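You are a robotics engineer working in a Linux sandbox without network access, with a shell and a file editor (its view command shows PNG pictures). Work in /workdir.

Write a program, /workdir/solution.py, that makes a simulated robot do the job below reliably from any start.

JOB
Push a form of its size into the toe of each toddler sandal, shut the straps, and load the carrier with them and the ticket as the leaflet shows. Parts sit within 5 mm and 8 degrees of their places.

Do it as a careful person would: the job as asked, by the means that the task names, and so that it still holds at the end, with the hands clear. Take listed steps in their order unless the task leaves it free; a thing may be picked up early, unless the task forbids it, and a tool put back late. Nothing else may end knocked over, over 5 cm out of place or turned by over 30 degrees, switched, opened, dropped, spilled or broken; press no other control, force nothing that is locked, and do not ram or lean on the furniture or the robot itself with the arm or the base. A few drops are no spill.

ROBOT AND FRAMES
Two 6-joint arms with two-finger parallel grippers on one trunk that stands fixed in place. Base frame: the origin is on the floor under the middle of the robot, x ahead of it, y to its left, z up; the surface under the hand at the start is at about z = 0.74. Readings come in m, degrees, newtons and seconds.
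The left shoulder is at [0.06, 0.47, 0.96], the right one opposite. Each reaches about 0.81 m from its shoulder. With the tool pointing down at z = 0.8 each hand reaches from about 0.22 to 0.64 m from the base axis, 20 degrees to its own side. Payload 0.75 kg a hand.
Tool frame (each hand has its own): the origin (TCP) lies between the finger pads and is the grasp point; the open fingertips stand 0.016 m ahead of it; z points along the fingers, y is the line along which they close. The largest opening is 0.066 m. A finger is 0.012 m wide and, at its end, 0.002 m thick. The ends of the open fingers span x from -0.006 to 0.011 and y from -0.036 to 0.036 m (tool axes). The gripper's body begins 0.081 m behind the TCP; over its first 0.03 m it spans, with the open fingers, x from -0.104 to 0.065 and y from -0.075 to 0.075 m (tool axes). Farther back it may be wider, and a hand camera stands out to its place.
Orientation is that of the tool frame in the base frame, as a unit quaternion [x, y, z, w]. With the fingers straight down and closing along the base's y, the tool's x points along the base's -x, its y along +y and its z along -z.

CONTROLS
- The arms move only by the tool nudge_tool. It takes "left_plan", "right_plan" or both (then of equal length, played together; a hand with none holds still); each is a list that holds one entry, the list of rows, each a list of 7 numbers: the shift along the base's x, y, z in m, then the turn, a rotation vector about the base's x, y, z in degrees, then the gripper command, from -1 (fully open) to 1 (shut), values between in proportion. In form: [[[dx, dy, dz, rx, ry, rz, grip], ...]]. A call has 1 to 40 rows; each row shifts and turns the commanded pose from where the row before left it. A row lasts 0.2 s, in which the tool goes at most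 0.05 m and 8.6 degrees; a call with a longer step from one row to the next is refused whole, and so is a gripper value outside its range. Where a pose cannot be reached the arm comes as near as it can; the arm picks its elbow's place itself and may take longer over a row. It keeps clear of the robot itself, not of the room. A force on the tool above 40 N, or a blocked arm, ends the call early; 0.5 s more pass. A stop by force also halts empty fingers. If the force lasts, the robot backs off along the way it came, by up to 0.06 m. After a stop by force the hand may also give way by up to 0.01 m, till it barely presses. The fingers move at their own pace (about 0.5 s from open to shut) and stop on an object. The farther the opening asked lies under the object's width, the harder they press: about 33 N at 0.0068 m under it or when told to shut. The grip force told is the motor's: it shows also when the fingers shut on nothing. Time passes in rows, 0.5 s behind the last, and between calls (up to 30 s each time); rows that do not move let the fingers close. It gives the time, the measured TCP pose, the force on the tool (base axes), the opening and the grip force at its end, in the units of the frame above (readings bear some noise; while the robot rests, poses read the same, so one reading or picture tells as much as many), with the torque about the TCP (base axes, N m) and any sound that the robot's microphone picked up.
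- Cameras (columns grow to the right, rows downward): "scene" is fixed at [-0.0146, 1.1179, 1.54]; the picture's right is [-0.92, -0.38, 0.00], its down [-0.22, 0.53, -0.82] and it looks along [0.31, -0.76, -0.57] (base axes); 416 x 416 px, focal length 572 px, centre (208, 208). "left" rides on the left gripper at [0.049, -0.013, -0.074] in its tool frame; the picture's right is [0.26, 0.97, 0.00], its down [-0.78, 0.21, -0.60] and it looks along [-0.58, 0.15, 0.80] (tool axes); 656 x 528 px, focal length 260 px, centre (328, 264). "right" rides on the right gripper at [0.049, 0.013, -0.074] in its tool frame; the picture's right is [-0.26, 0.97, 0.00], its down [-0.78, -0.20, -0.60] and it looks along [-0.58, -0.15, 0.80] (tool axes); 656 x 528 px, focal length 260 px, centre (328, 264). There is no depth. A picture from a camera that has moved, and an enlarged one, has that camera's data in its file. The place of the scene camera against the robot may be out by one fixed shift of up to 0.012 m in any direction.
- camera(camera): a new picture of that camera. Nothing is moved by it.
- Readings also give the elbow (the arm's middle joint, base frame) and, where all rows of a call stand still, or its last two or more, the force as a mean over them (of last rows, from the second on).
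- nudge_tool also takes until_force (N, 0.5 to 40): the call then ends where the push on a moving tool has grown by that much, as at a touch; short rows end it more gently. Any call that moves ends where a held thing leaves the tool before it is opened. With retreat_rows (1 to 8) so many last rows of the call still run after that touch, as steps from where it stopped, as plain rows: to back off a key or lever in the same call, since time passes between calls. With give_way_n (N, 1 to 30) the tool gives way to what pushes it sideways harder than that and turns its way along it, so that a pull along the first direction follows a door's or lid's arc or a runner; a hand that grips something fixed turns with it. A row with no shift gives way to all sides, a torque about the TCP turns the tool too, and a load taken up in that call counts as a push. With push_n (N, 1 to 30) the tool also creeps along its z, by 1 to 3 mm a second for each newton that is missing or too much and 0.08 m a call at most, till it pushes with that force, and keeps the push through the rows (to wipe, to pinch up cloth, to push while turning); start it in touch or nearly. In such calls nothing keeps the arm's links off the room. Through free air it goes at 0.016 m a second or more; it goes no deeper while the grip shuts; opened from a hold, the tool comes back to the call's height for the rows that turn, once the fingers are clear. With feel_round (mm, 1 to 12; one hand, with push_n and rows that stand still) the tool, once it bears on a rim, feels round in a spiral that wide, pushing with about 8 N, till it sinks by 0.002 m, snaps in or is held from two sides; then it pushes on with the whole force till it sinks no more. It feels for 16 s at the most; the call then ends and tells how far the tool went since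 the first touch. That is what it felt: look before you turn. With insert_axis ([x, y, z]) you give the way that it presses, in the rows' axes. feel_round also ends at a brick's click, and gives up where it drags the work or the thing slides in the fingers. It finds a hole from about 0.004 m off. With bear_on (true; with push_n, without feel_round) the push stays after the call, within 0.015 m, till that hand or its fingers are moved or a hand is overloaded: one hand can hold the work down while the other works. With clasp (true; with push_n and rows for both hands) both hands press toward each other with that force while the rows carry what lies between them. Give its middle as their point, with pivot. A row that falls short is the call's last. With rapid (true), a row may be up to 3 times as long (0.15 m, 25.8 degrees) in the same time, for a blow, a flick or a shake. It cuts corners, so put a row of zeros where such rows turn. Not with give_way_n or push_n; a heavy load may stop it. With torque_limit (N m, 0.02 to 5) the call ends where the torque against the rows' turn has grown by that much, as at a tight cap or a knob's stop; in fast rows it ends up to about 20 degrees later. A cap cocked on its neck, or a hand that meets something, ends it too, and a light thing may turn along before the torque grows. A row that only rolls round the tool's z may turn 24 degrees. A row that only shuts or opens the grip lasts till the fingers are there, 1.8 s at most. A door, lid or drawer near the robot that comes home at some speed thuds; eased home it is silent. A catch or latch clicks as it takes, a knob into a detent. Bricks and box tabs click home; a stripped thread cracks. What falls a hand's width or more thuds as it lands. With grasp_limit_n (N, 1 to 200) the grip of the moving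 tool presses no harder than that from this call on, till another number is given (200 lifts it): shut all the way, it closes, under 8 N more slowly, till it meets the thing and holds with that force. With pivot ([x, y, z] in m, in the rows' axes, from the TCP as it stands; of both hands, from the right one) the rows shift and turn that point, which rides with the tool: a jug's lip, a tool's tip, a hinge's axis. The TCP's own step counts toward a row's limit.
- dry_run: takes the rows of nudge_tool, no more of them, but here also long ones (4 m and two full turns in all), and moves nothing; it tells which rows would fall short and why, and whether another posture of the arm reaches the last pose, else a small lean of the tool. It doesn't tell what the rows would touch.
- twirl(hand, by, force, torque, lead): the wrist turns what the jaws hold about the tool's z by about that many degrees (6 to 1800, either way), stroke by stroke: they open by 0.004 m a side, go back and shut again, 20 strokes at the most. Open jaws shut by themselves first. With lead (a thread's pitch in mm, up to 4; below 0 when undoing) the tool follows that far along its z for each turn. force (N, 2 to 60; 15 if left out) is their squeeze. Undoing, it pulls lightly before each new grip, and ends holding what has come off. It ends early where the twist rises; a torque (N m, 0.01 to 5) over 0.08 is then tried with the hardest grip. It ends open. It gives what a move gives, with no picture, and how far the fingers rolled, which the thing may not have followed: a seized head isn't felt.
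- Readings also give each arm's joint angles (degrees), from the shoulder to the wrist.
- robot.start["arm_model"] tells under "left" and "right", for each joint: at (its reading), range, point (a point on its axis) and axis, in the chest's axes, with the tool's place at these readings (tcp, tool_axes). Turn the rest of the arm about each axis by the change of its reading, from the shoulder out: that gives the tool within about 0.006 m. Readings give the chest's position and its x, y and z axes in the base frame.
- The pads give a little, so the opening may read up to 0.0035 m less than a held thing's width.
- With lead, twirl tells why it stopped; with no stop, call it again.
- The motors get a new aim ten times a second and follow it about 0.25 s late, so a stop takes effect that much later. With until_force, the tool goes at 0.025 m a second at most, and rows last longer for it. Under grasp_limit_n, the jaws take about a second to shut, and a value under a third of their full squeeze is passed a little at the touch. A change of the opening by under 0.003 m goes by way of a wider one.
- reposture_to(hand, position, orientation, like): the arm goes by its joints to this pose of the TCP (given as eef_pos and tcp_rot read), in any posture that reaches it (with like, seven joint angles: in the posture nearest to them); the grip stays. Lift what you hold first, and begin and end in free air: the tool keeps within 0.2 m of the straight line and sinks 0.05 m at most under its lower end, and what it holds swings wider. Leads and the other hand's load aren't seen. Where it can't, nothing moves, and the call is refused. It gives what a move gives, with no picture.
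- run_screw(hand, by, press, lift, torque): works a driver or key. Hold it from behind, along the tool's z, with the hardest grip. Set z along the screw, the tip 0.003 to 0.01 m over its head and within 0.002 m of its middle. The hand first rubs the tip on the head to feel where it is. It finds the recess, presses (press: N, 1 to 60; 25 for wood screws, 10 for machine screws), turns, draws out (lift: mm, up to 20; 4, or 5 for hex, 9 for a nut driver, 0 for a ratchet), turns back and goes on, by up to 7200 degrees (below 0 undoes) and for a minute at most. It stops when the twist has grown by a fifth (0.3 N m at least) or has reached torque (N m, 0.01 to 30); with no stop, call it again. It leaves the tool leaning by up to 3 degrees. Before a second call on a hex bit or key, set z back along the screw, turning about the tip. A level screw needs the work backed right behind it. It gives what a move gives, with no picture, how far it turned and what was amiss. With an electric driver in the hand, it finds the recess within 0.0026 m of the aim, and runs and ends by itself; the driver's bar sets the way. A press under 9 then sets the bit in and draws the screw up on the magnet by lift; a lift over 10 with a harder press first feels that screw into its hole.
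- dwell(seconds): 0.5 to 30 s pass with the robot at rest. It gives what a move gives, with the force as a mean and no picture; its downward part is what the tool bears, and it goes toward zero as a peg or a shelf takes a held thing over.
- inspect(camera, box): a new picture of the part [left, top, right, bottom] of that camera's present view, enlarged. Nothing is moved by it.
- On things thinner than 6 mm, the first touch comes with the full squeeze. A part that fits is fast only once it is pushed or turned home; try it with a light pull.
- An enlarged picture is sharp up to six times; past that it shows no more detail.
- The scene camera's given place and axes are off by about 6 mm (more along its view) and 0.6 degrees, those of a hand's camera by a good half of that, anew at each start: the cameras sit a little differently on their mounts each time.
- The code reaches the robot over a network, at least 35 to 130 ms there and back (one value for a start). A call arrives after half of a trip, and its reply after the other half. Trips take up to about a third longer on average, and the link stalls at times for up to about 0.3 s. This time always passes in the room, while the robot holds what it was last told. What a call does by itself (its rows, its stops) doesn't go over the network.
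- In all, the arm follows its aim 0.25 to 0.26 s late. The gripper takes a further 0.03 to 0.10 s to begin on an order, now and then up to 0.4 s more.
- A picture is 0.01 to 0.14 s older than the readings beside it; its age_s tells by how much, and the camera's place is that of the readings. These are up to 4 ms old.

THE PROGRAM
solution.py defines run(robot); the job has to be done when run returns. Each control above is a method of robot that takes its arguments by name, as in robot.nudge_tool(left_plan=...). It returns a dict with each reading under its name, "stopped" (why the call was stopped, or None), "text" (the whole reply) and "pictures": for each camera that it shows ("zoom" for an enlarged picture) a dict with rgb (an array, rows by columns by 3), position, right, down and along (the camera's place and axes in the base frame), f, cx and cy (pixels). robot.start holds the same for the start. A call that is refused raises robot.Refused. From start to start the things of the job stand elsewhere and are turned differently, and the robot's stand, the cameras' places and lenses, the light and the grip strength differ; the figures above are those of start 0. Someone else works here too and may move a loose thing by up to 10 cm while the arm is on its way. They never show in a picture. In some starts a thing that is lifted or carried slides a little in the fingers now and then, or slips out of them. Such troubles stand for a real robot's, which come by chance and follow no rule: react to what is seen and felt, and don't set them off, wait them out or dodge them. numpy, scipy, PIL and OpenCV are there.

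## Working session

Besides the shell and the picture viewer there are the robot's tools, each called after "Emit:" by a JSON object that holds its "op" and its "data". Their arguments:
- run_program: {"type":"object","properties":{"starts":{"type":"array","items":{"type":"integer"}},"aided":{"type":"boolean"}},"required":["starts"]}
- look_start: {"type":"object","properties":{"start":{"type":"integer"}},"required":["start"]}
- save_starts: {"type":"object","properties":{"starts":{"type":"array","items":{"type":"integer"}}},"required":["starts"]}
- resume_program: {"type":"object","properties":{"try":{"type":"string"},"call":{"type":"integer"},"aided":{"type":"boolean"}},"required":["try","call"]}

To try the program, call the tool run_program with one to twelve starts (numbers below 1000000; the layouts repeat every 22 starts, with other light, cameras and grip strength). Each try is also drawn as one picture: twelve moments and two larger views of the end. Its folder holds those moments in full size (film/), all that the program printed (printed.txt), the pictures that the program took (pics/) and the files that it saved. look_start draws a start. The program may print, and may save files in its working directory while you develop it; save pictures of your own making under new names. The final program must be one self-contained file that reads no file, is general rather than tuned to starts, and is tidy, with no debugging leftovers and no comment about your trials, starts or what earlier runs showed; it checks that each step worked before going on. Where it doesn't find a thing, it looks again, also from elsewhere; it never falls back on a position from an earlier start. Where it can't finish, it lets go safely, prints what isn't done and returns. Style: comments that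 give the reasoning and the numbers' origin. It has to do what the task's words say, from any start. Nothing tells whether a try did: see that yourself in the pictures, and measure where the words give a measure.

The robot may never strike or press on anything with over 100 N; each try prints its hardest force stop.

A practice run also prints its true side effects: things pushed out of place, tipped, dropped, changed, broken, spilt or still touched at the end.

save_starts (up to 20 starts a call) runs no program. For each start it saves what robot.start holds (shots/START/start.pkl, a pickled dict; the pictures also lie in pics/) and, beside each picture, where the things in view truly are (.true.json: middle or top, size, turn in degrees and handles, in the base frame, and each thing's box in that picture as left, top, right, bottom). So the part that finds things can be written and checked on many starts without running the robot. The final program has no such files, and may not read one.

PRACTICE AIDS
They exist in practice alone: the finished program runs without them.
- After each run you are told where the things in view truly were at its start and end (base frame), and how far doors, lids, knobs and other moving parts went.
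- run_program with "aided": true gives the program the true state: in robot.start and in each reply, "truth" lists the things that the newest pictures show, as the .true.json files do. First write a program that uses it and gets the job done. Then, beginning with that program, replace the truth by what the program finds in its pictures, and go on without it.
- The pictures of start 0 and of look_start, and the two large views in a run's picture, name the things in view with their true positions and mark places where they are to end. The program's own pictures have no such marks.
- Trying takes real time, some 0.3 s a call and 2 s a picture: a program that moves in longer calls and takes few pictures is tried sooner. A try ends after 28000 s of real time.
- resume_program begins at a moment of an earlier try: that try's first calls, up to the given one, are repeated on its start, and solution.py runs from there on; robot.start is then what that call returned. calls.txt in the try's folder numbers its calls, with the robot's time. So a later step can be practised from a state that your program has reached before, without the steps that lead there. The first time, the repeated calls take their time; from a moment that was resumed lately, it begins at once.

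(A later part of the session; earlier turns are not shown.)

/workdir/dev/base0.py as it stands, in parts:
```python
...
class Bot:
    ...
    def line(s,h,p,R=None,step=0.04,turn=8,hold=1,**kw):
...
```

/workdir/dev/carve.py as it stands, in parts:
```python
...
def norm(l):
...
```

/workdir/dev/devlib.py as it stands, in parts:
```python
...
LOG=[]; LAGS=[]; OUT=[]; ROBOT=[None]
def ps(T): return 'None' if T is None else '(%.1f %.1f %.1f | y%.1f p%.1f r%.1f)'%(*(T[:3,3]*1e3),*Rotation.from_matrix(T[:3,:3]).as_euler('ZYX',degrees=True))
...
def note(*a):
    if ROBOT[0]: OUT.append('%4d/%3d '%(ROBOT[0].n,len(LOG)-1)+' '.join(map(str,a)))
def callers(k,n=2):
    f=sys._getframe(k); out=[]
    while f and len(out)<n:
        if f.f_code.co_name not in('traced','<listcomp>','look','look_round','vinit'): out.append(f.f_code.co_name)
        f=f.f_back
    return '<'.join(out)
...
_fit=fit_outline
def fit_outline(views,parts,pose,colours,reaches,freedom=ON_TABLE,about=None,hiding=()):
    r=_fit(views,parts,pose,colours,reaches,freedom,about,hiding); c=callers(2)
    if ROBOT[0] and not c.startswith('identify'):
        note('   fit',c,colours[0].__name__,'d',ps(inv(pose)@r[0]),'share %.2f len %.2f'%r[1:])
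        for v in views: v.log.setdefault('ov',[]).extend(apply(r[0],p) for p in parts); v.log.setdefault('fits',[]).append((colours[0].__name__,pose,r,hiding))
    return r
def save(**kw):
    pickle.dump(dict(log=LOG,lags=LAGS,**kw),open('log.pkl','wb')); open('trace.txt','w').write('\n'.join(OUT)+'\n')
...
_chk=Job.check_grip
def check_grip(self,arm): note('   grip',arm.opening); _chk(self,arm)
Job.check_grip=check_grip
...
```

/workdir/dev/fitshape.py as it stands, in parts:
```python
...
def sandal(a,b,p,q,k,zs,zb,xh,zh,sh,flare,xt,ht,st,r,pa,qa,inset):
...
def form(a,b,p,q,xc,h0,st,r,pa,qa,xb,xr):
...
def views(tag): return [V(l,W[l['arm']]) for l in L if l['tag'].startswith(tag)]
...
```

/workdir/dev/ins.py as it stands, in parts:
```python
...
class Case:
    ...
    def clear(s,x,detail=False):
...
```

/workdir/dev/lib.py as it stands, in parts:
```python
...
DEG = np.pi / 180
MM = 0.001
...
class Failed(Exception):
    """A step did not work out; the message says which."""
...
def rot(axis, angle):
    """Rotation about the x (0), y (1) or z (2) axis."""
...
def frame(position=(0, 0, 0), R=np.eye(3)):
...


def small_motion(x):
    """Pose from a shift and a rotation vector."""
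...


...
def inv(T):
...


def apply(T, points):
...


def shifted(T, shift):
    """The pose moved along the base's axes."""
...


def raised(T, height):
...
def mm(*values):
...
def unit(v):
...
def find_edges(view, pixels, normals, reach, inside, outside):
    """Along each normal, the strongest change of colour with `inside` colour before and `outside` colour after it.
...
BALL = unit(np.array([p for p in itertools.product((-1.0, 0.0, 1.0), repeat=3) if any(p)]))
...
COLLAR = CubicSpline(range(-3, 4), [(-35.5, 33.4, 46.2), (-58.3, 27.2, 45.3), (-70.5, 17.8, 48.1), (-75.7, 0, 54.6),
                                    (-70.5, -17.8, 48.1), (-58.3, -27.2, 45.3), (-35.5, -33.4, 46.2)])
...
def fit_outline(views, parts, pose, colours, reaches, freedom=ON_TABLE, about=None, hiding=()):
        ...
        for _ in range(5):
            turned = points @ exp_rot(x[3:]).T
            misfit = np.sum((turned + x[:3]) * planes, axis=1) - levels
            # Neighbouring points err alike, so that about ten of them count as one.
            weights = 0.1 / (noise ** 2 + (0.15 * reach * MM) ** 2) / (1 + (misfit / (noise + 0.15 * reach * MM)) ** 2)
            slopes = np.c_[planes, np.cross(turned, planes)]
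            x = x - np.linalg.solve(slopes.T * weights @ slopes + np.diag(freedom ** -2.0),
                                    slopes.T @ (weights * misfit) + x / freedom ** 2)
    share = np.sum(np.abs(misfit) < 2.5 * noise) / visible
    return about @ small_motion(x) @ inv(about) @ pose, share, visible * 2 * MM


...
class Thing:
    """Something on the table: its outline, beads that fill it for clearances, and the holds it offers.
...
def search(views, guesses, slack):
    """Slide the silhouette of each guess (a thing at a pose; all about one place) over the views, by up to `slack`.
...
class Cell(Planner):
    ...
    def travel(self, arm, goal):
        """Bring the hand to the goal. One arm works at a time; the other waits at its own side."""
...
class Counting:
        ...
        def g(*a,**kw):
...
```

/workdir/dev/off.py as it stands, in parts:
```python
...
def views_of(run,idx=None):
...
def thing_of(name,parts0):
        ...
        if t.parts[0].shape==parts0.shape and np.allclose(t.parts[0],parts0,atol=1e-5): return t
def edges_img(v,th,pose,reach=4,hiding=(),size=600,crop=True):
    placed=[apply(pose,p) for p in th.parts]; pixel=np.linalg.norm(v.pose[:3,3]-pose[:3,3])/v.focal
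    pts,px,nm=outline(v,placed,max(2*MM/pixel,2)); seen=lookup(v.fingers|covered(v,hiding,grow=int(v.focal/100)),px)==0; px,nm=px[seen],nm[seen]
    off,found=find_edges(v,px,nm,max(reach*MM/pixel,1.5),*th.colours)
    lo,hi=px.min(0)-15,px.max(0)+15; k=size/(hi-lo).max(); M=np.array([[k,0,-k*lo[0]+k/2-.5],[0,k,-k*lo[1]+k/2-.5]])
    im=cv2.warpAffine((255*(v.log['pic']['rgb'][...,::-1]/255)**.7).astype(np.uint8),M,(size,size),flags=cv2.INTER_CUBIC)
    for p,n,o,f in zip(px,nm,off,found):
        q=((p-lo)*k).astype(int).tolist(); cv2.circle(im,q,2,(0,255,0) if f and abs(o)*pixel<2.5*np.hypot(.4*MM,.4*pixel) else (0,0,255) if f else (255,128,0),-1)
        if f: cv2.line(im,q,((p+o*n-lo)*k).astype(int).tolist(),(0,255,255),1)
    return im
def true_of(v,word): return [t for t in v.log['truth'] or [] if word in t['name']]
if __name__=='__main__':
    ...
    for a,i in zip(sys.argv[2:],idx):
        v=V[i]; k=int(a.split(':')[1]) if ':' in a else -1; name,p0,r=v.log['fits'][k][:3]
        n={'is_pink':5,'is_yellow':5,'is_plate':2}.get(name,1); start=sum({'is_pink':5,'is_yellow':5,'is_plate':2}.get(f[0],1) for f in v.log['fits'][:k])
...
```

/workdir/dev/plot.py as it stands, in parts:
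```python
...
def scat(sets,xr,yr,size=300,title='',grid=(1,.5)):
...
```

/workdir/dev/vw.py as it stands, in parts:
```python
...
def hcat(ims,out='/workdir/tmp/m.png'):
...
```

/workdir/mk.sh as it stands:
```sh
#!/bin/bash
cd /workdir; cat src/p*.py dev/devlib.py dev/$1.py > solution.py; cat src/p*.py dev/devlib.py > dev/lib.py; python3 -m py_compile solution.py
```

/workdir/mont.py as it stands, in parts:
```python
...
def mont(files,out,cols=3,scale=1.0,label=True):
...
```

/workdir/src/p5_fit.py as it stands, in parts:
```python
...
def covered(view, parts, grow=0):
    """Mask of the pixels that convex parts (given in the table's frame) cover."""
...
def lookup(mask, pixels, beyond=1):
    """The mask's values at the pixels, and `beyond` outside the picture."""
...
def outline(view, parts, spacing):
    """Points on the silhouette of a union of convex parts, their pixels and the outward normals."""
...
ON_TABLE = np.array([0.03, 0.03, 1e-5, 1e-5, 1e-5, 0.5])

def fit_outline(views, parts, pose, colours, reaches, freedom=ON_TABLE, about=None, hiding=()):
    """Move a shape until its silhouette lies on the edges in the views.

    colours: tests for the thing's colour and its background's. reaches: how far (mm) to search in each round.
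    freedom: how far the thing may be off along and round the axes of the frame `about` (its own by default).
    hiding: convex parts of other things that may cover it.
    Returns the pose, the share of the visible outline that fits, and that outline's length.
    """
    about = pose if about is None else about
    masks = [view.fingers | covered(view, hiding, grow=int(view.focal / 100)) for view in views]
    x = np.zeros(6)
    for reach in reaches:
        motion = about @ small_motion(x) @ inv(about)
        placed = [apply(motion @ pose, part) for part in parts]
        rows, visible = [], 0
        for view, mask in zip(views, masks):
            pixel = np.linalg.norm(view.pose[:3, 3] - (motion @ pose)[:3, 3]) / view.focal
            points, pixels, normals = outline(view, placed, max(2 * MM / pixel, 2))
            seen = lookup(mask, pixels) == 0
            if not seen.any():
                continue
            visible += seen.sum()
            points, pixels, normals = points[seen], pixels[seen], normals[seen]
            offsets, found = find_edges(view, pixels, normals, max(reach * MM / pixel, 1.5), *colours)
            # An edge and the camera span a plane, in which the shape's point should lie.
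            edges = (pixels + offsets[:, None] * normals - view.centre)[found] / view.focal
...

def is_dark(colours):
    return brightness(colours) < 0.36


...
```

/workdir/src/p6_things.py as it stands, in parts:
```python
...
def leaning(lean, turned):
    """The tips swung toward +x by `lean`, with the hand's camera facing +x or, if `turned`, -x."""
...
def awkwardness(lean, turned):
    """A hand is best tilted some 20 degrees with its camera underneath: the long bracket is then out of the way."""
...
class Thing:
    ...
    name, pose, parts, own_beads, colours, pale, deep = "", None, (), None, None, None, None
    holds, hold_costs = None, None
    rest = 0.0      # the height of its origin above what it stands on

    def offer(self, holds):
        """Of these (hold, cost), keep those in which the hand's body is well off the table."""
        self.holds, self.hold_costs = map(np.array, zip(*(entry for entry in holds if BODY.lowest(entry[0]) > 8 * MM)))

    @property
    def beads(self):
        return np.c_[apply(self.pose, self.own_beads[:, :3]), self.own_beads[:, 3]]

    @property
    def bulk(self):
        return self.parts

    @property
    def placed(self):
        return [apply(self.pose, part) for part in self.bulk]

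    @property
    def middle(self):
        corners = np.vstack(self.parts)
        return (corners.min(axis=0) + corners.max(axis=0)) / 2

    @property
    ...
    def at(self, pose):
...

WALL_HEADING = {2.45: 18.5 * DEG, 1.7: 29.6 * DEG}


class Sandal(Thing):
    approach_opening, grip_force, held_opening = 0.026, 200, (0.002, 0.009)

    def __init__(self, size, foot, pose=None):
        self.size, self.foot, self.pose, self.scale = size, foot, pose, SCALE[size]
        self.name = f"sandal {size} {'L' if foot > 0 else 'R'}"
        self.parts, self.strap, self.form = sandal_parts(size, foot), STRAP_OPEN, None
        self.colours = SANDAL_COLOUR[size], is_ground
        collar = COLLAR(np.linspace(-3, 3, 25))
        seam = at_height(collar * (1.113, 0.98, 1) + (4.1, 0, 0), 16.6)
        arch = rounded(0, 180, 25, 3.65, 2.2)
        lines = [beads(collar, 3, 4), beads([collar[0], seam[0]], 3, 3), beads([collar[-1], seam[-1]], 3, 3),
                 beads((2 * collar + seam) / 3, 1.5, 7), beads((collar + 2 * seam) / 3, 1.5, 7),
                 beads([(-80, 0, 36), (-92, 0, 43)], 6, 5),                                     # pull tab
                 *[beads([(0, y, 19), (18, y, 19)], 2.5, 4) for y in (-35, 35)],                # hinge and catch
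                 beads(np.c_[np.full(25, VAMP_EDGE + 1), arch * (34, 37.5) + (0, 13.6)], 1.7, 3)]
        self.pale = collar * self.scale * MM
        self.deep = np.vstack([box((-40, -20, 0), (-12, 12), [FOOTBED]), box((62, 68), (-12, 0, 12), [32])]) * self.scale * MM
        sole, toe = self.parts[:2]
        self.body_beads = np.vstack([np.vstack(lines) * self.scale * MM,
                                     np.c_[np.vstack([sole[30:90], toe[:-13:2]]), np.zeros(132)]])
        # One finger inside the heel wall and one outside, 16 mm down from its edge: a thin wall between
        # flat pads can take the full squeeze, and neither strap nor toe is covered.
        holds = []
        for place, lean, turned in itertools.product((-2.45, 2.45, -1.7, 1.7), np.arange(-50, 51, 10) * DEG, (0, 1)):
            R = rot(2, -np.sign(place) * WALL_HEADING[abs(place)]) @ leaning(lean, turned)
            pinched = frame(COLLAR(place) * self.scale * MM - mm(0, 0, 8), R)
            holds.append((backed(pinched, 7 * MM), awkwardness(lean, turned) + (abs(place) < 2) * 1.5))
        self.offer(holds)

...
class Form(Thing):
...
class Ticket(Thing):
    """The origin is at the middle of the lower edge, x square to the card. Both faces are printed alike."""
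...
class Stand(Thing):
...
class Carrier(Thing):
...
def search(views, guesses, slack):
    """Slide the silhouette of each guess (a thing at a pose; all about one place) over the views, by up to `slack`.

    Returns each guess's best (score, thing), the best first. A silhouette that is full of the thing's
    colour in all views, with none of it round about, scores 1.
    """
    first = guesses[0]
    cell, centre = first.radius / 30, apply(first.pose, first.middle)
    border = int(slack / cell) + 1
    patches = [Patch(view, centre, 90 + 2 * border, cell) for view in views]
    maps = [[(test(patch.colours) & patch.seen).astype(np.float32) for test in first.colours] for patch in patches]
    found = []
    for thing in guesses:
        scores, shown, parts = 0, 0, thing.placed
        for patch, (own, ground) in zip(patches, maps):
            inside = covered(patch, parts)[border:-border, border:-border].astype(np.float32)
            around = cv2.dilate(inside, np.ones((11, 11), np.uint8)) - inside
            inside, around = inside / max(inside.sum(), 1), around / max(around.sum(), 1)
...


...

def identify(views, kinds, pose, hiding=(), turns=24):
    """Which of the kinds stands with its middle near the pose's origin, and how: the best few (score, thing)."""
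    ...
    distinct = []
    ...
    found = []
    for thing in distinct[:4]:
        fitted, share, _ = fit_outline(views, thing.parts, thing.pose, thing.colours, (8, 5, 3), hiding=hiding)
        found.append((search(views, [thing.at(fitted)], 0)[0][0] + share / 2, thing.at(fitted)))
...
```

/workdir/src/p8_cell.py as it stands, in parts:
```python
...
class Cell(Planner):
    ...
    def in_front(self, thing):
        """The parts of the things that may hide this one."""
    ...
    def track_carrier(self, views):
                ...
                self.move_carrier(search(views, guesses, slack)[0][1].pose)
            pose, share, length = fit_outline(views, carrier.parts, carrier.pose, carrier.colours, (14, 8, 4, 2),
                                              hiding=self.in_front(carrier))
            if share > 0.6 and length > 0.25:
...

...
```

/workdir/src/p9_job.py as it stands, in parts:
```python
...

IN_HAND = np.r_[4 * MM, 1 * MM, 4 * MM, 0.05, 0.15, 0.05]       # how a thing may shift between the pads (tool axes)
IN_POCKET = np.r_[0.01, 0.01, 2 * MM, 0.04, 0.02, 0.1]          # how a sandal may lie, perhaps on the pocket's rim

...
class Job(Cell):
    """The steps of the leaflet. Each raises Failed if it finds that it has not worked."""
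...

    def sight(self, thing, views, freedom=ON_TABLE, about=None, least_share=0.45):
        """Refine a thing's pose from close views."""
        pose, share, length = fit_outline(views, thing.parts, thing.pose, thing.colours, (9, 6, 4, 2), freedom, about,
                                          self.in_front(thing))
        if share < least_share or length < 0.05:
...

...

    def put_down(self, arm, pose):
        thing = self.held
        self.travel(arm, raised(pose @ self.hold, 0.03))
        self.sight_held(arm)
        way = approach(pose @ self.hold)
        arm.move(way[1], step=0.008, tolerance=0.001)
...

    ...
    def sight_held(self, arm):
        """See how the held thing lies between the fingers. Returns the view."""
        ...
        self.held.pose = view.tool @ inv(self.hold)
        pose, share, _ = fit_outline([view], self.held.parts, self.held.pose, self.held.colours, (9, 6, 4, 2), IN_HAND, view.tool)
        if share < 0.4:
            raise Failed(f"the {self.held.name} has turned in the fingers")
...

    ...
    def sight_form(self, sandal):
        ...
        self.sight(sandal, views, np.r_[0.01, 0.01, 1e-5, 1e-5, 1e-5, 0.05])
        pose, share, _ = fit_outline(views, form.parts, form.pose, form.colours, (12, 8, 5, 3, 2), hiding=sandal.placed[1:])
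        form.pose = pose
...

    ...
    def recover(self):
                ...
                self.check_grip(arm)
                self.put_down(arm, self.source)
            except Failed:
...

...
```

View /workdir/tmp/m.png

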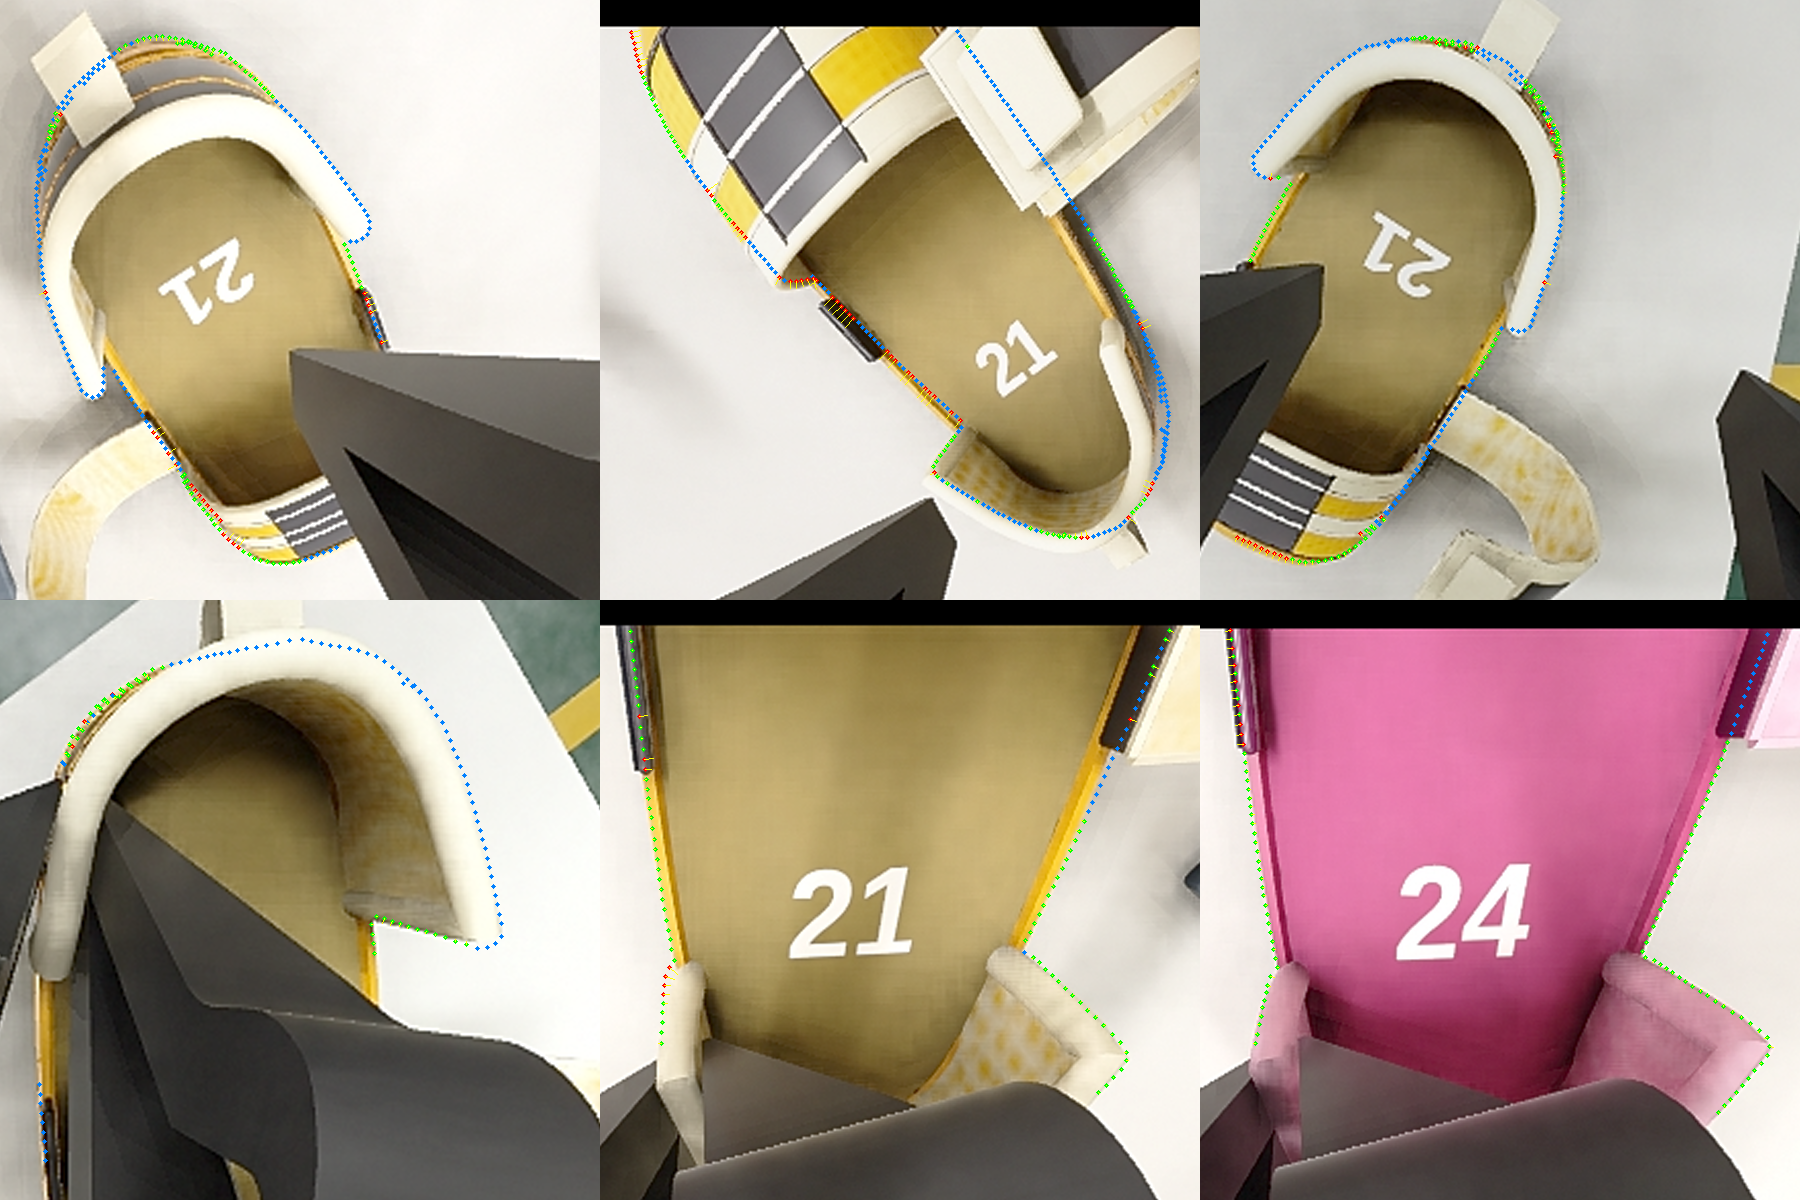

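```bash
cd /workdir && python3 - <<'E'
def sub(f,a,b,n=1):
    s=open(f).read(); assert s.count(a)>=1,(f,a); open(f,'w').write(s.replace(a,b) if n==0 else s.replace(a,b,n))
f='src/p5_fit.py'
sub(f,'''def fit_outline(views, parts, pose, colours, reaches, freedom=ON_TABLE, about=None, hiding=()):
    """Move a shape until its silhouette lies on the edges in the views.

    colours: tests for the thing's colour and its background's. reaches: how far (mm) to search in each round.
''','''def fit_outline(views, thing, reaches, freedom=ON_TABLE, about=None, hiding=()):
    """Move a thing's shape until its outlines lie on the edges in the views.

    reaches: how far (mm) to search in each round.
''')
sub(f,"    about = pose if about is None else about\n","    pose, about = thing.pose, thing.pose if about is None else about\n")
sub(f,'''        placed = [apply(motion @ pose, part) for part in parts]
        rows, visible = [], 0
        for view, mask in zip(views, masks):
''','''        rows, visible = [], 0
        for (view, mask), (parts, colours) in itertools.product(zip(views, masks), thing.outlines):
            placed = [apply(motion @ pose, part) for part in parts]
''')
sub(f,'''def is_dark(colours):''','''def is_pale(colours):
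    return colours.min(axis=-1) > 0.5


def is_deep(colours):
    return colours.min(axis=-1) < 0.5


def is_dark(colours):''')
f='src/p6_things.py'
sub(f,'''    @property
    def bulk(self):
        return self.parts

''','''    @property
    def outlines(self):
        """Sets of convex parts whose silhouettes show, each with the tests for the colours inside and outside."""
        return [(self.parts, self.colours)]

    @property
    def bulk(self):
        return self.parts

''')
sub(f,'''        sole, toe = self.parts[:2]
''','''        sole, toe = self.parts[:2]
        self.piping = [toe] + [(self.pale[k:k + 3, None] + 3 * self.scale * MM * BALL).reshape(-1, 3) for k in range(0, 24, 2)]
''')
sub(f,'''    @property
    def bulk(self):
        return self.parts + strap''','''    @property
    def outlines(self):
        """The piping of collar and toe hardly shows against the table, but well against the inside."""
        return [(self.parts, self.colours), (self.piping, (is_pale, is_deep))]

    @property
    def bulk(self):
        return self.parts + strap''')
sub(f,"fit_outline(views, thing.parts, thing.pose, thing.colours, (8, 5, 3), hiding=hiding)","fit_outline(views, thing, (8, 5, 3), hiding=hiding)")
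sub('src/p8_cell.py','''fit_outline(views, carrier.parts, carrier.pose, carrier.colours, (14, 8, 4, 2),
                                              hiding=self.in_front(carrier))''','''fit_outline(views, carrier, (14, 8, 4, 2), hiding=self.in_front(carrier))''')
f='src/p9_job.py'
sub(f,'''fit_outline(views, thing.parts, thing.pose, thing.colours, (9, 6, 4, 2), freedom, about,
                                          self.in_front(thing))''','''fit_outline(views, thing, (9, 6, 4, 2), freedom, about, self.in_front(thing))''')
sub(f,"fit_outline([view], self.held.parts, self.held.pose, self.held.colours, (9, 6, 4, 2), IN_HAND, view.tool)","fit_outline([view], self.held, (9, 6, 4, 2), IN_HAND, view.tool)")
sub(f,"fit_outline(views, form.parts, form.pose, form.colours, (12, 8, 5, 3, 2), hiding=sandal.placed[1:])","fit_outline(views, form, (12, 8, 5, 3, 2), hiding=sandal.placed[1:])")
f='dev/devlib.py'
s=open(f).read(); i=s.index("def fit_outline("); j=s.index("def save(")
s=s[:i]+'''def fit_outline(views,thing,reaches,freedom=ON_TABLE,about=None,hiding=()):
    pose=thing.pose; r=_fit(views,thing,reaches,freedom,about,hiding); c=callers(2)
    if ROBOT[0] and not c.startswith('identify'):
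        note('   fit',c,thing.name,'d',ps(inv(pose)@r[0]),'share %.2f len %.2f'%r[1:])
        for v in views: v.log.setdefault('ov',[]).extend(apply(r[0],p) for p in thing.parts); v.log.setdefault('fits',[]).append((thing.name,pose,r,hiding,freedom,about,len(LOG)-1,c))
    return r
'''+s[j:]
open(f,'w').write(s)
f='dev/off.py'
s=open(f).read(); i=s.index("def edges_img("); j=s.index("def true_of")
s=s[:i]+'''def named(n): return [t for t in [Sandal(24,1),Sandal(24,-1),Sandal(21,1),Sandal(21,-1),Form(24),Form(21),Ticket(),Stand(),Carrier()] if t.name==n][0]
def fit_thing(v,k=-1):
    F=v.log['fits']; name,p0,r=F[k][:3]
    if not name.startswith('is_'): return named(name).at(p0)
    start=sum({'is_pink':5,'is_yellow':5,'is_plate':2}.get(f[0],1) for f in F[:k])
    return thing_of(name,apply(inv(r[0]),v.log['ov'][start])).at(p0)
def edges_img(v,th,pose,reach=3,hiding=(),size=520,crop=True):
    R=[]; pixel=np.linalg.norm(v.pose[:3,3]-pose[:3,3])/v.focal
    for parts,colours in th.outlines:
        pts,px,nm=outline(v,[apply(pose,p) for p in parts],max(2*MM/pixel,2)); seen=lookup(v.fingers|covered(v,hiding,grow=int(v.focal/100)),px)==0; px,nm=px[seen],nm[seen]
        if len(px): R.append((px,nm,*find_edges(v,px,nm,max(reach*MM/pixel,1.5),*colours)))
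    allp=np.vstack([r[0] for r in R]) if R else np.array([[0,0],v.size]); lo,hi=allp.min(0)-15,allp.max(0)+15; k=size/(hi-lo).max(); M=np.array([[k,0,-k*lo[0]+k/2-.5],[0,k,-k*lo[1]+k/2-.5]])
    im=cv2.warpAffine((255*(v.log['pic']['rgb'][...,::-1]/255)**.8).astype(np.uint8),M,(size,size),flags=cv2.INTER_CUBIC)
    for r in R:
      for p,n,o,f in zip(*r):
        q=((p-lo)*k).astype(int).tolist(); cv2.circle(im,q,2 if f else 1,(0,200,0) if f and abs(o)*pixel<2.5*np.hypot(.4*MM,.4*pixel) else (0,0,255) if f else (255,128,0),-1)
        if f: cv2.line(im,q,((p+o*n-lo)*k).astype(int).tolist(),(0,255,255),1)
    return im
'''+s[j:]
i=s.index("        v=V[i]; k=int(")
s=s[:i]+'''        v=V[i]; k=int(a.split(':')[1]) if ':' in a else -1; f=v.log['fits'][k]; th=fit_thing(v,k); r=f[2]
        if os.environ.get('REFIT'): r=fit_outline([v],th,(9,6,4,2),*((IN_HAND,v.tool) if v.log['tag'].startswith('sight_held') else (ON_TABLE,None)),f[3])
        S.append(edges_img(v,th,r[0],hiding=f[3])); print(i,th.name,ps(f[1]),ps(r[0]),'%.2f %.2f'%r[1:])
    mont(S,'/workdir/tmp/m.png',3,1)
'''
open(f,'w').write(s)
E
./mk.sh e14; cd dev; export OMP_NUM_THREADS=1; REFIT=1 python3 off.py 026_start10 59 83 25 117 80 48
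```

```text
59 sandal 21 L (524.3 -245.9 740.0 | y95.3 p-0.0 r-0.0) (524.0 -246.1 740.0 | y95.1 p-0.0 r0.0) 0.40 1.07
83 sandal 21 L (524.0 -247.2 740.0 | y97.5 p-0.0 r-0.0) (524.3 -246.5 740.0 | y97.7 p0.0 r-0.0) 0.32 1.15
25 sandal 24 L (380.0 -228.9 769.9 | y58.2 p0.2 r0.1) (381.6 -228.5 770.7 | y56.2 p-1.0 r1.6) 0.57 0.89
117 sandal 21 R (329.9 507.6 769.3 | y-31.4 p0.5 r-0.3) (329.3 505.0 770.2 | y-32.6 p0.7 r-0.9) 0.46 0.60
80 sandal 21 L (523.7 -244.6 770.5 | y95.5 p-0.2 r-0.1) (518.7 -241.6 771.1 | y99.0 p-1.4 r2.0) 0.71 0.22
48 sandal 24 R (535.8 461.2 768.1 | y167.7 p0.0 r0.0) (533.4 460.3 770.2 | y168.6 p-1.0 r-1.0) 0.47 0.86
```

View /workdir/tmp/m.png

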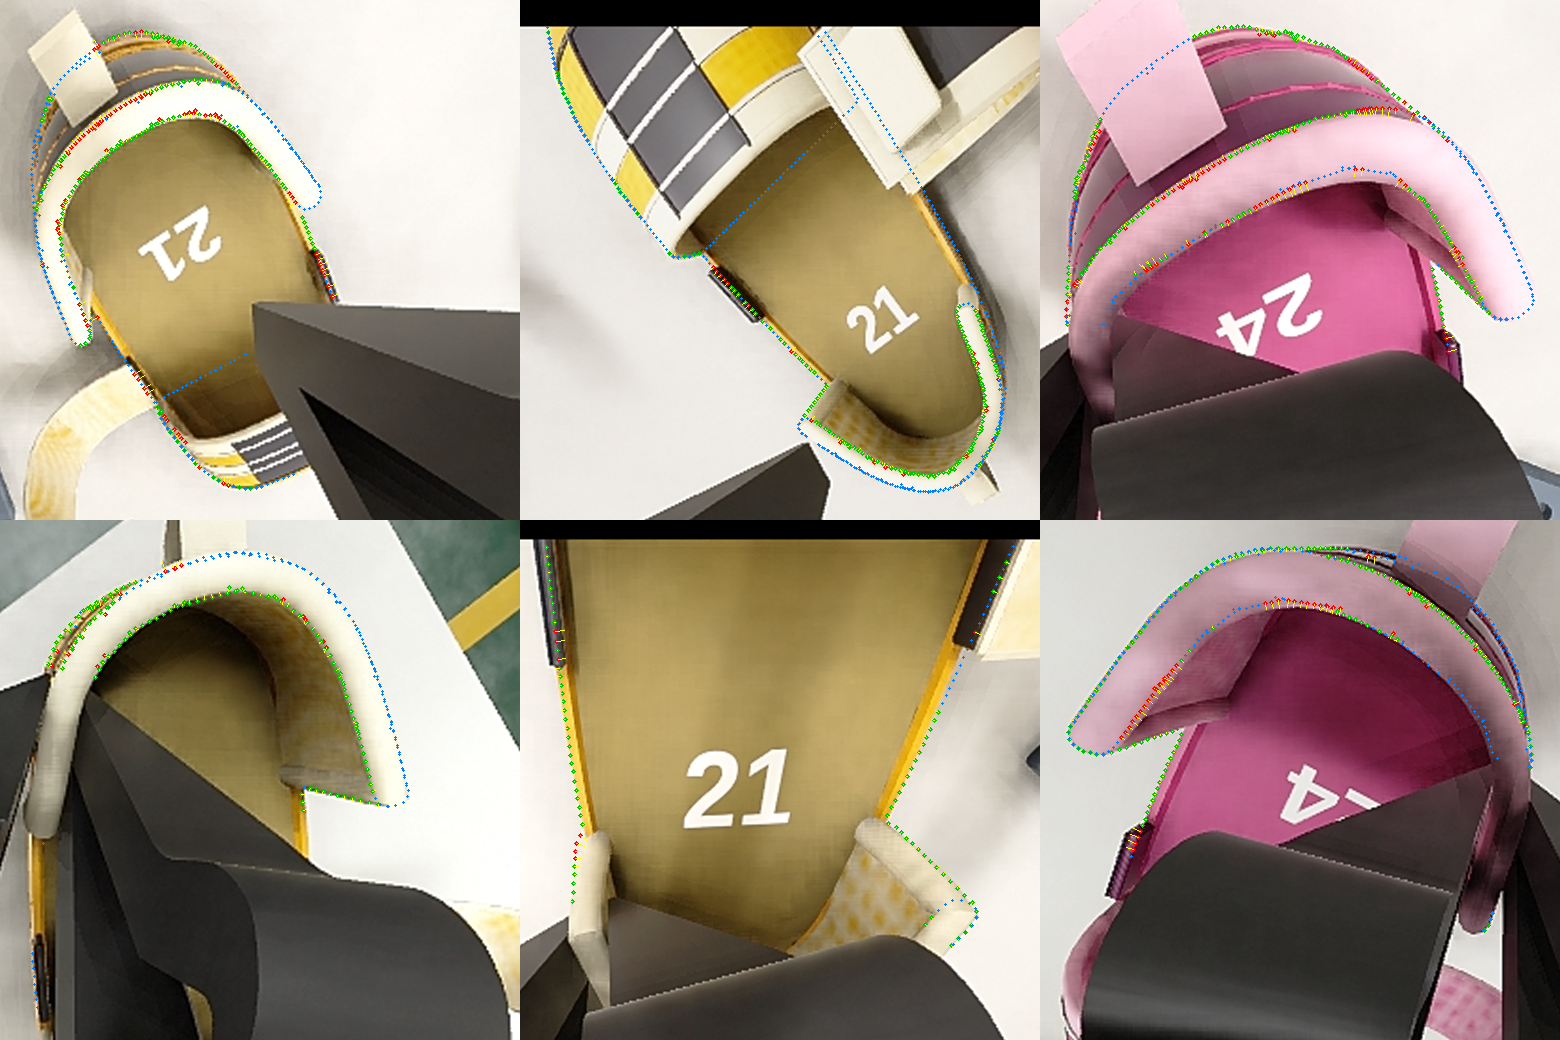

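```bash
cd /workdir && python3 - <<'E'
def sub(f,a,b,n=1):
    s=open(f).read(); assert s.count(a)>=1,(f,a); open(f,'w').write(s.replace(a,b) if n==0 else s.replace(a,b,n))
f='src/p6_things.py'
sub(f,'''        self.piping = [toe] + [(self.pale[k:k + 3, None] + 3 * self.scale * MM * BALL).reshape(-1, 3) for k in range(0, 24, 2)]
''','''        self.piping = [(self.pale[k:k + 3, None] + 3 * self.scale * MM * BALL).reshape(-1, 3) for k in range(0, 24, 2)]
        self.piping += [toe.reshape(-1, 13, 3)[:, k:k + 3].reshape(-1, 3) for k in range(0, 12, 2)]
''')
E
./mk.sh e14; cd dev; export OMP_NUM_THREADS=1; cat > ih.py <<'E'
from off import *
import lib
cases=[]
for run in sys.argv[1:]:
    D,V=views_of(run)
    for i,v in V.items():
        if v.log['tag'].startswith('sight_held') and i+2 in V and V[i+1].log['tag'].startswith('run') and V[i+2].log.get('fits') and v.log['fits'][0][2][1]>.4:
            th=fit_thing(v); f=v.log['fits'][0]; g=V[i+2].log['fits'][0]
            fin=fit_outline([V[i+1],V[i+2]],th.at(g[2][0]),(4,2),hiding=g[3])[0]
            cases.append((run,i,v,th,f[2][0]@inv(g[1])@fin, (inv(th.pose)@v.tool)[0,0]>0))
full=Sandal.outlines
for name,out,fr in [('plain',Thing.outlines,IN_HAND),('pipe',full,IN_HAND),('plain tight',Thing.outlines,np.r_[2*MM,1*MM,2*MM,.02,.03,.06]),('pipe tight',full,np.r_[2*MM,1*MM,2*MM,.02,.03,.06]),('pipe tighter',full,np.r_[1*MM,.5*MM,1*MM,.01,.01,.06])]:
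    Sandal.outlines=out; E=[]
    for run,i,v,th,true,heel in cases:
        p,sh,ln=fit_outline([v],th,(9,6,4,2),fr,v.tool); e=inv(true)@p; ends=np.array([[-.07,0,0],[.07,0,0]]); d=(apply(e,ends)-ends)*1e3
        E.append((heel,th.size,d[0,0],d[0,1],d[1,1],sh))
    E=np.array(E)
    for h in 1,0:
        for sz in 24,21:
            e=E[(E[:,0]==h)&(E[:,1]==sz)]; print(name.ljust(13),'heel' if h else 'toe ',sz,len(e),'rms x,yheel,ytoe',np.sqrt((e[:,2:5]**2).mean(0)).round(1),'max',np.abs(e[:,2:5]).max(0).round(1),'mean x %.1f'%e[:,2].mean(),'share',e[:,5].min().round(2),e[:,5].mean().round(2))
E
python3 ih.py 026_start8 026_start10
```

```text
plain         heel 24 5 rms x,yheel,ytoe [3.5 2.  4.4] max [7.2 4.1 9.1] mean x -1.0 share 0.48 0.65
plain         heel 21 2 rms x,yheel,ytoe [1.2 2.6 1.7] max [1.5 3.  2.1] mean x 1.1 share 0.75 0.76
plain         toe  24 9 rms x,yheel,ytoe [0.6 1.3 1.3] max [1.2 2.1 3.3] mean x 0.2 share 0.57 0.71
plain         toe  21 6 rms x,yheel,ytoe [1.1 0.9 0.6] max [1.6 1.5 1.2] mean x -0.5 share 0.61 0.66
pipe          heel 24 5 rms x,yheel,ytoe [3.6 2.1 4.6] max [7.8 4.3 9.7] mean x -1.4 share 0.28 0.52
pipe          heel 21 2 rms x,yheel,ytoe [1.3 2.6 1.8] max [1.7 3.1 2.2] mean x 1.2 share 0.7 0.7
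pipe          toe  24 9 rms x,yheel,ytoe [1.1 1.4 1.6] max [2.7 2.3 3.9] mean x 0.7 share 0.47 0.59
pipe          toe  21 6 rms x,yheel,ytoe [0.9 1.  0.8] max [1.3 1.5 1.7] mean x -0.1 share 0.5 0.6
plain tight   heel 24 5 rms x,yheel,ytoe [2.8 1.9 3.6] max [5.  3.8 7.6] mean x 0.2 share 0.48 0.61
plain tight   heel 21 2 rms x,yheel,ytoe [0.7 1.9 1.1] max [0.8 2.3 1.5] mean x 0.7 share 0.74 0.77
plain tight   toe  24 9 rms x,yheel,ytoe [0.6 1.1 1.4] max [1.1 2.1 3.2] mean x 0.2 share 0.57 0.7
plain tight   toe  21 6 rms x,yheel,ytoe [0.9 1.  0.7] max [1.2 1.7 1.3] mean x -0.4 share 0.62 0.67
pipe tight    heel 24 5 rms x,yheel,ytoe [3.1 1.9 4.7] max [5.2 3.9 8. ] mean x -0.9 share 0.26 0.46
pipe tight    heel 21 2 rms x,yheel,ytoe [0.7 1.9 1.1] max [0.8 2.2 1.5] mean x 0.7 share 0.67 0.71
pipe tight    toe  24 9 rms x,yheel,ytoe [0.8 1.2 1.5] max [2.  2.1 3.1] mean x 0.6 share 0.46 0.58
pipe tight    toe  21 6 rms x,yheel,ytoe [0.9 1.1 1.3] max [1.2 1.7 2.4] mean x -0.2 share 0.49 0.59
pipe tighter  heel 24 5 rms x,yheel,ytoe [2.9 2.  5. ] max [3.7 4.  8.8] mean x -0.2 share 0.25 0.46
pipe tighter  heel 21 2 rms x,yheel,ytoe [0.4 1.6 0.6] max [0.5 1.7 0.8] mean x 0.4 share 0.69 0.69
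pipe tighter  toe  24 9 rms x,yheel,ytoe [0.5 1.3 2.7] max [0.7 2.9 6.7] mean x 0.2 share 0.41 0.55
pipe tighter  toe  21 6 rms x,yheel,ytoe [0.8 1.3 2.6] max [1.1 2.1 4.7] mean x -0.4 share 0.46 0.56
```

```bash
cd /workdir && python3 - <<'E'
def sub(f,a,b,n=1):
    s=open(f).read(); assert s.count(a)>=1,(f,a); open(f,'w').write(s.replace(a,b) if n==0 else s.replace(a,b,n))
f='src/p6_things.py'
sub(f,'''        """The piping of collar and toe hardly shows against the table, but well against the inside."""
        return [(self.parts, self.colours), (self.piping, (is_pale, is_deep))]''','''        """The yellow pair's cream piping hardly shows against the table, but well against the inside."""
        return super().outlines + [(self.piping, (is_pale, is_deep))] * (self.size == 21)''')
f='src/p5_fit.py'
sub(f,'''    share = np.sum(np.abs(misfit) < 2.5 * noise) / visible
    return about @ small_motion(x) @ inv(about) @ pose, share, visible * 2 * MM''','''    share = np.sum(np.abs(misfit) < 2.5 * noise) / visible
    fit_outline.agree = np.mean(np.abs(misfit) < 2.5 * noise)
    return about @ small_motion(x) @ inv(about) @ pose, share, visible * 2 * MM''')
E
./mk.sh e14; cd dev; export OMP_NUM_THREADS=1; cat > acc.py <<'E'
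from off import *
import lib
from plot import scat
rng=np.random.default_rng(0); R={}
for run in sys.argv[1:]:
    D,V=views_of(run)
    for i,v in V.items():
        if v.log['tag'].startswith('pick') and v.log.get('fits') and v.log['fits'][0][2][1]>.1:
            th=fit_thing(v,0); f=v.log['fits'][0]
            ref=fit_outline([v],th,(9,6,4,2),hiding=f[3])[0]
            for k in range(14):
                d=rng.normal(size=3)*[1,1,0]; d=unit(d)*[0,3,6,9,12,15,20,25,30,40,50,8,14,20][k]*MM
                t=th.at(shifted(ref@frame(R=rot(2,rng.normal()*(3 if k<11 else 15)*DEG)),d)); lib.fit_outline.agree=0
                p,sh,ln=fit_outline([v],t,(9,6,4,2),hiding=f[3]); ag=lib.fit_outline.agree
                e=np.abs(apply(inv(ref)@p,[(-.05,0,0),(.05,0,0)])-[(-.05,0,0),(.05,0,0)]).max()
                sc=search([v],[th.at(p)],0)[0][0]
                R.setdefault(th.name[:9],[]).append((e<.002,e>.004,sh,ag,sc,k))
ims=[]
for n,r in R.items():
    r=np.array(r); g=r[r[:,0]>0]; b=r[r[:,1]>0]; print(n,[ '%.1f'%r[r[:,5]==k,0].mean() for k in range(14)])
    ims+=[scat([(g[:,[2,c]],(0,160,0)),(b[:,[2,c]],(0,0,255))],(0,1),(0,1.0 if c==3 else 1.4),350,n,(.1,.1)) for c in(3,4)]
hcat(ims)
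E
python3 acc.py 026_start8 026_start10
```

```text
sandal 24 ['1.0', '1.0', '1.0', '0.9', '0.9', '0.6', '0.4', '0.0', '0.1', '0.0', '0.0', '0.8', '0.4', '0.2']
sandal 21 ['1.0', '1.0', '0.9', '0.7', '0.4', '0.2', '0.1', '0.1', '0.0', '0.0', '0.0', '0.4', '0.2', '0.0']
```

View /workdir/tmp/m.png

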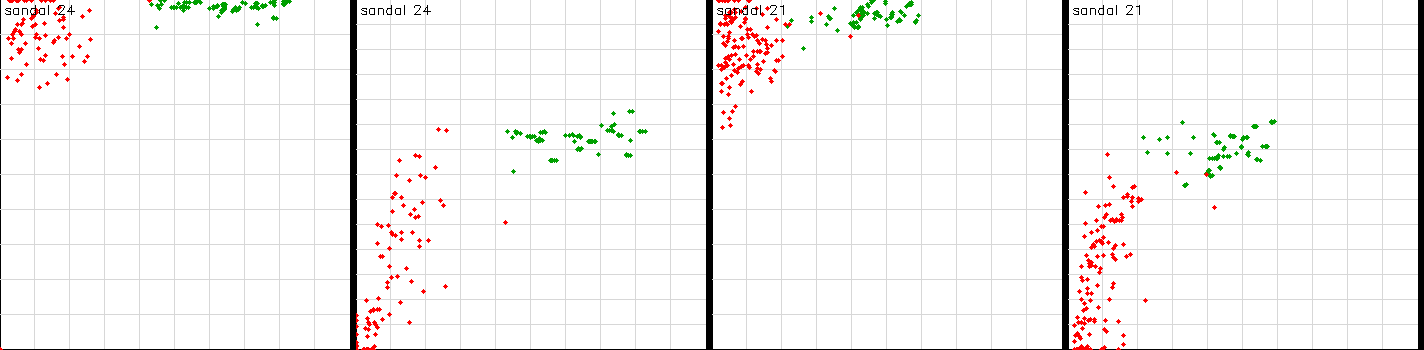

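```bash
cd /workdir && cat > dev/ed.py <<'E'
def sub(f,a,b,n=1):
    f='/workdir/'+f; s=open(f).read(); assert s.count(a)>=1,(f,a); open(f,'w').write(s.replace(a,b) if n==0 else s.replace(a,b,n))
def span(f,a,b,new):
    f='/workdir/'+f; s=open(f).read(); i=s.index(a); j=s.index(b,i+1) if b else len(s); open(f,'w').write(s[:i]+new+s[j:])
E
python3 - <<'E'
import sys; sys.path.insert(0,'dev')
from ed import *
sub('src/p5_fit.py',"    fit_outline.agree = np.mean(np.abs(misfit) < 2.5 * noise)\n","")
f='src/p6_things.py'
sub(f,"WALL_HEADING = {2.45: 18.5 * DEG, 1.7: 29.6 * DEG}\n\n\n","")
span(f,"        holds = []\n        for place","        self.offer(holds)",'''        # The pads' middle is 2 mm toward the camera. With the camera behind the heel, it sees more of the sandal.
        holds = []
        for (place, heading), side, lean, turned in itertools.product(WALL_PINCHES, (1, -1), np.arange(-50, 51, 10) * DEG, (0, 1)):
            pinched = frame(COLLAR(-side * place) * self.scale * MM - mm(0, 0, 8), rot(2, side * heading * DEG) @ leaning(lean, turned))
            holds.append((pinched @ frame(mm(-2, 0, -7)), awkwardness(lean, turned) + 1.5 * (place < 2) + 2 * turned))
''')
sub(f,"class Sandal(Thing):","WALL_PINCHES = [(2.53, 19.3), (1.7, 35)]     # places along COLLAR, and the angle at which the wall lies between the pads\n\n\nclass Sandal(Thing):")
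sub(f,'''    found = []
    for thing in distinct[:4]:
        fitted, share, _ = fit_outline(views, thing, (8, 5, 3), hiding=hiding)
        found.append((search(views, [thing.at(fitted)], 0)[0][0] + share / 2, thing.at(fitted)))
    return sorted(found, key=lambda entry: -entry[0])''','''    return sorted((refine(views, thing) for thing in distinct[:4]), key=lambda entry: -entry[0])''')
sub(f,"def identify(views, kinds, pose, hiding=(), turns=24):",'''def refine(views, thing, freedom=ON_TABLE, about=None, hiding=()):
    """Fit the thing to the views, and score the fit by area and edges: (score, thing)."""
    pose, share, _ = fit_outline(views, thing, (9, 6, 4, 2), freedom, about, hiding)
    return search(views, [thing.at(pose)], 0)[0][0] + share / 2, thing.at(pose)


def identify(views, kinds, pose, turns=24):''')
f='src/p9_job.py'
span(f,"    def sight(self","    def check_grip",'''    def sight(self, thing, views, freedom=ON_TABLE):
        """Refine a thing's pose from close views; it may have been moved by a centimetre or two."""
        turned = [thing.at(thing.pose @ frame(R=rot(2, turn * DEG))) for turn in range(-15, 16, 5)]
        score, seen = max((refine(views, guess, freedom, hiding=self.in_front(thing))
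                           for guess in (thing, search(views, turned, 0.02)[0][1])), key=lambda entry: entry[0])
        if score < SEEN:
            raise Failed(f"the {thing.name} is not where it was")
        thing.pose = seen.pose

''')
sub(f,"IN_POCKET =","SEEN = 0.75         # a score of refine() for a thing that is about where it is expected\nIN_POCKET =")
sub(f,"IN_HAND = np.r_[4 * MM, 1 * MM, 4 * MM, 0.05, 0.15, 0.05] ","IN_HAND = np.r_[2 * MM, 1 * MM, 2 * MM, 0.02, 0.04, 0.06] ")
sub(f,'''    def put_down(self, arm, pose):
        thing = self.held
        self.travel(arm, raised(pose @ self.hold, 0.03))
        self.sight_held(arm)
''','''    def put_down(self, arm, pose, look=True):
        thing = self.held
        self.travel(arm, raised(pose @ self.hold, 0.03))
        if look:
            self.sight_held(arm)
''')
sub(f,"self.put_down(arm, self.source)","self.put_down(arm, self.source, look=False)")
sub(f,"if share < 0.4:","if share < 0.25:")
f='dev/devlib.py'
sub(f,"c=callers(2)\n    if ROBOT[0] and not c.startswith('identify'):","c=callers(2)\n    if ROBOT[0] and not c.startswith('identify') and 'refine' not in callers(2,1,()):")
sub(f,"def callers(k,n=2):","def callers(k,n=2,skip=('traced','<listcomp>','<genexpr>','look','look_round','vinit')):")
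sub(f,"not in('traced','<listcomp>','look','look_round','vinit')","not in skip")
sub(f,"def save(",'''_refine=refine; _last=[]
def refine(views,thing,freedom=ON_TABLE,about=None,hiding=()):
    r=_refine(views,thing,freedom,about,hiding); _last.append((r[0],r[1].pose,hiding)); return r
_sight=Job.sight
def sight(self,thing,views,freedom=ON_TABLE):
    p0=thing.pose; _last.clear()
    try: return _sight(self,thing,views,freedom)
    finally:
        if ROBOT[0] and _last:
            sc,p,hiding=max(_last,key=lambda e:e[0]); c=callers(2,1); note('   sight',c,thing.name,'d',ps(inv(p0)@p),'score',*['%.2f'%e[0] for e in _last])
            for v in views: v.log.setdefault('ov',[]).extend(apply(p,q) for q in thing.parts); v.log.setdefault('fits',[]).append((thing.name,p0,(p,sc,0),hiding,freedom,None,len(LOG)-1,c))
Job.sight=sight
def save(''')
E
./mk.sh e12
```

```text
(no output)
```

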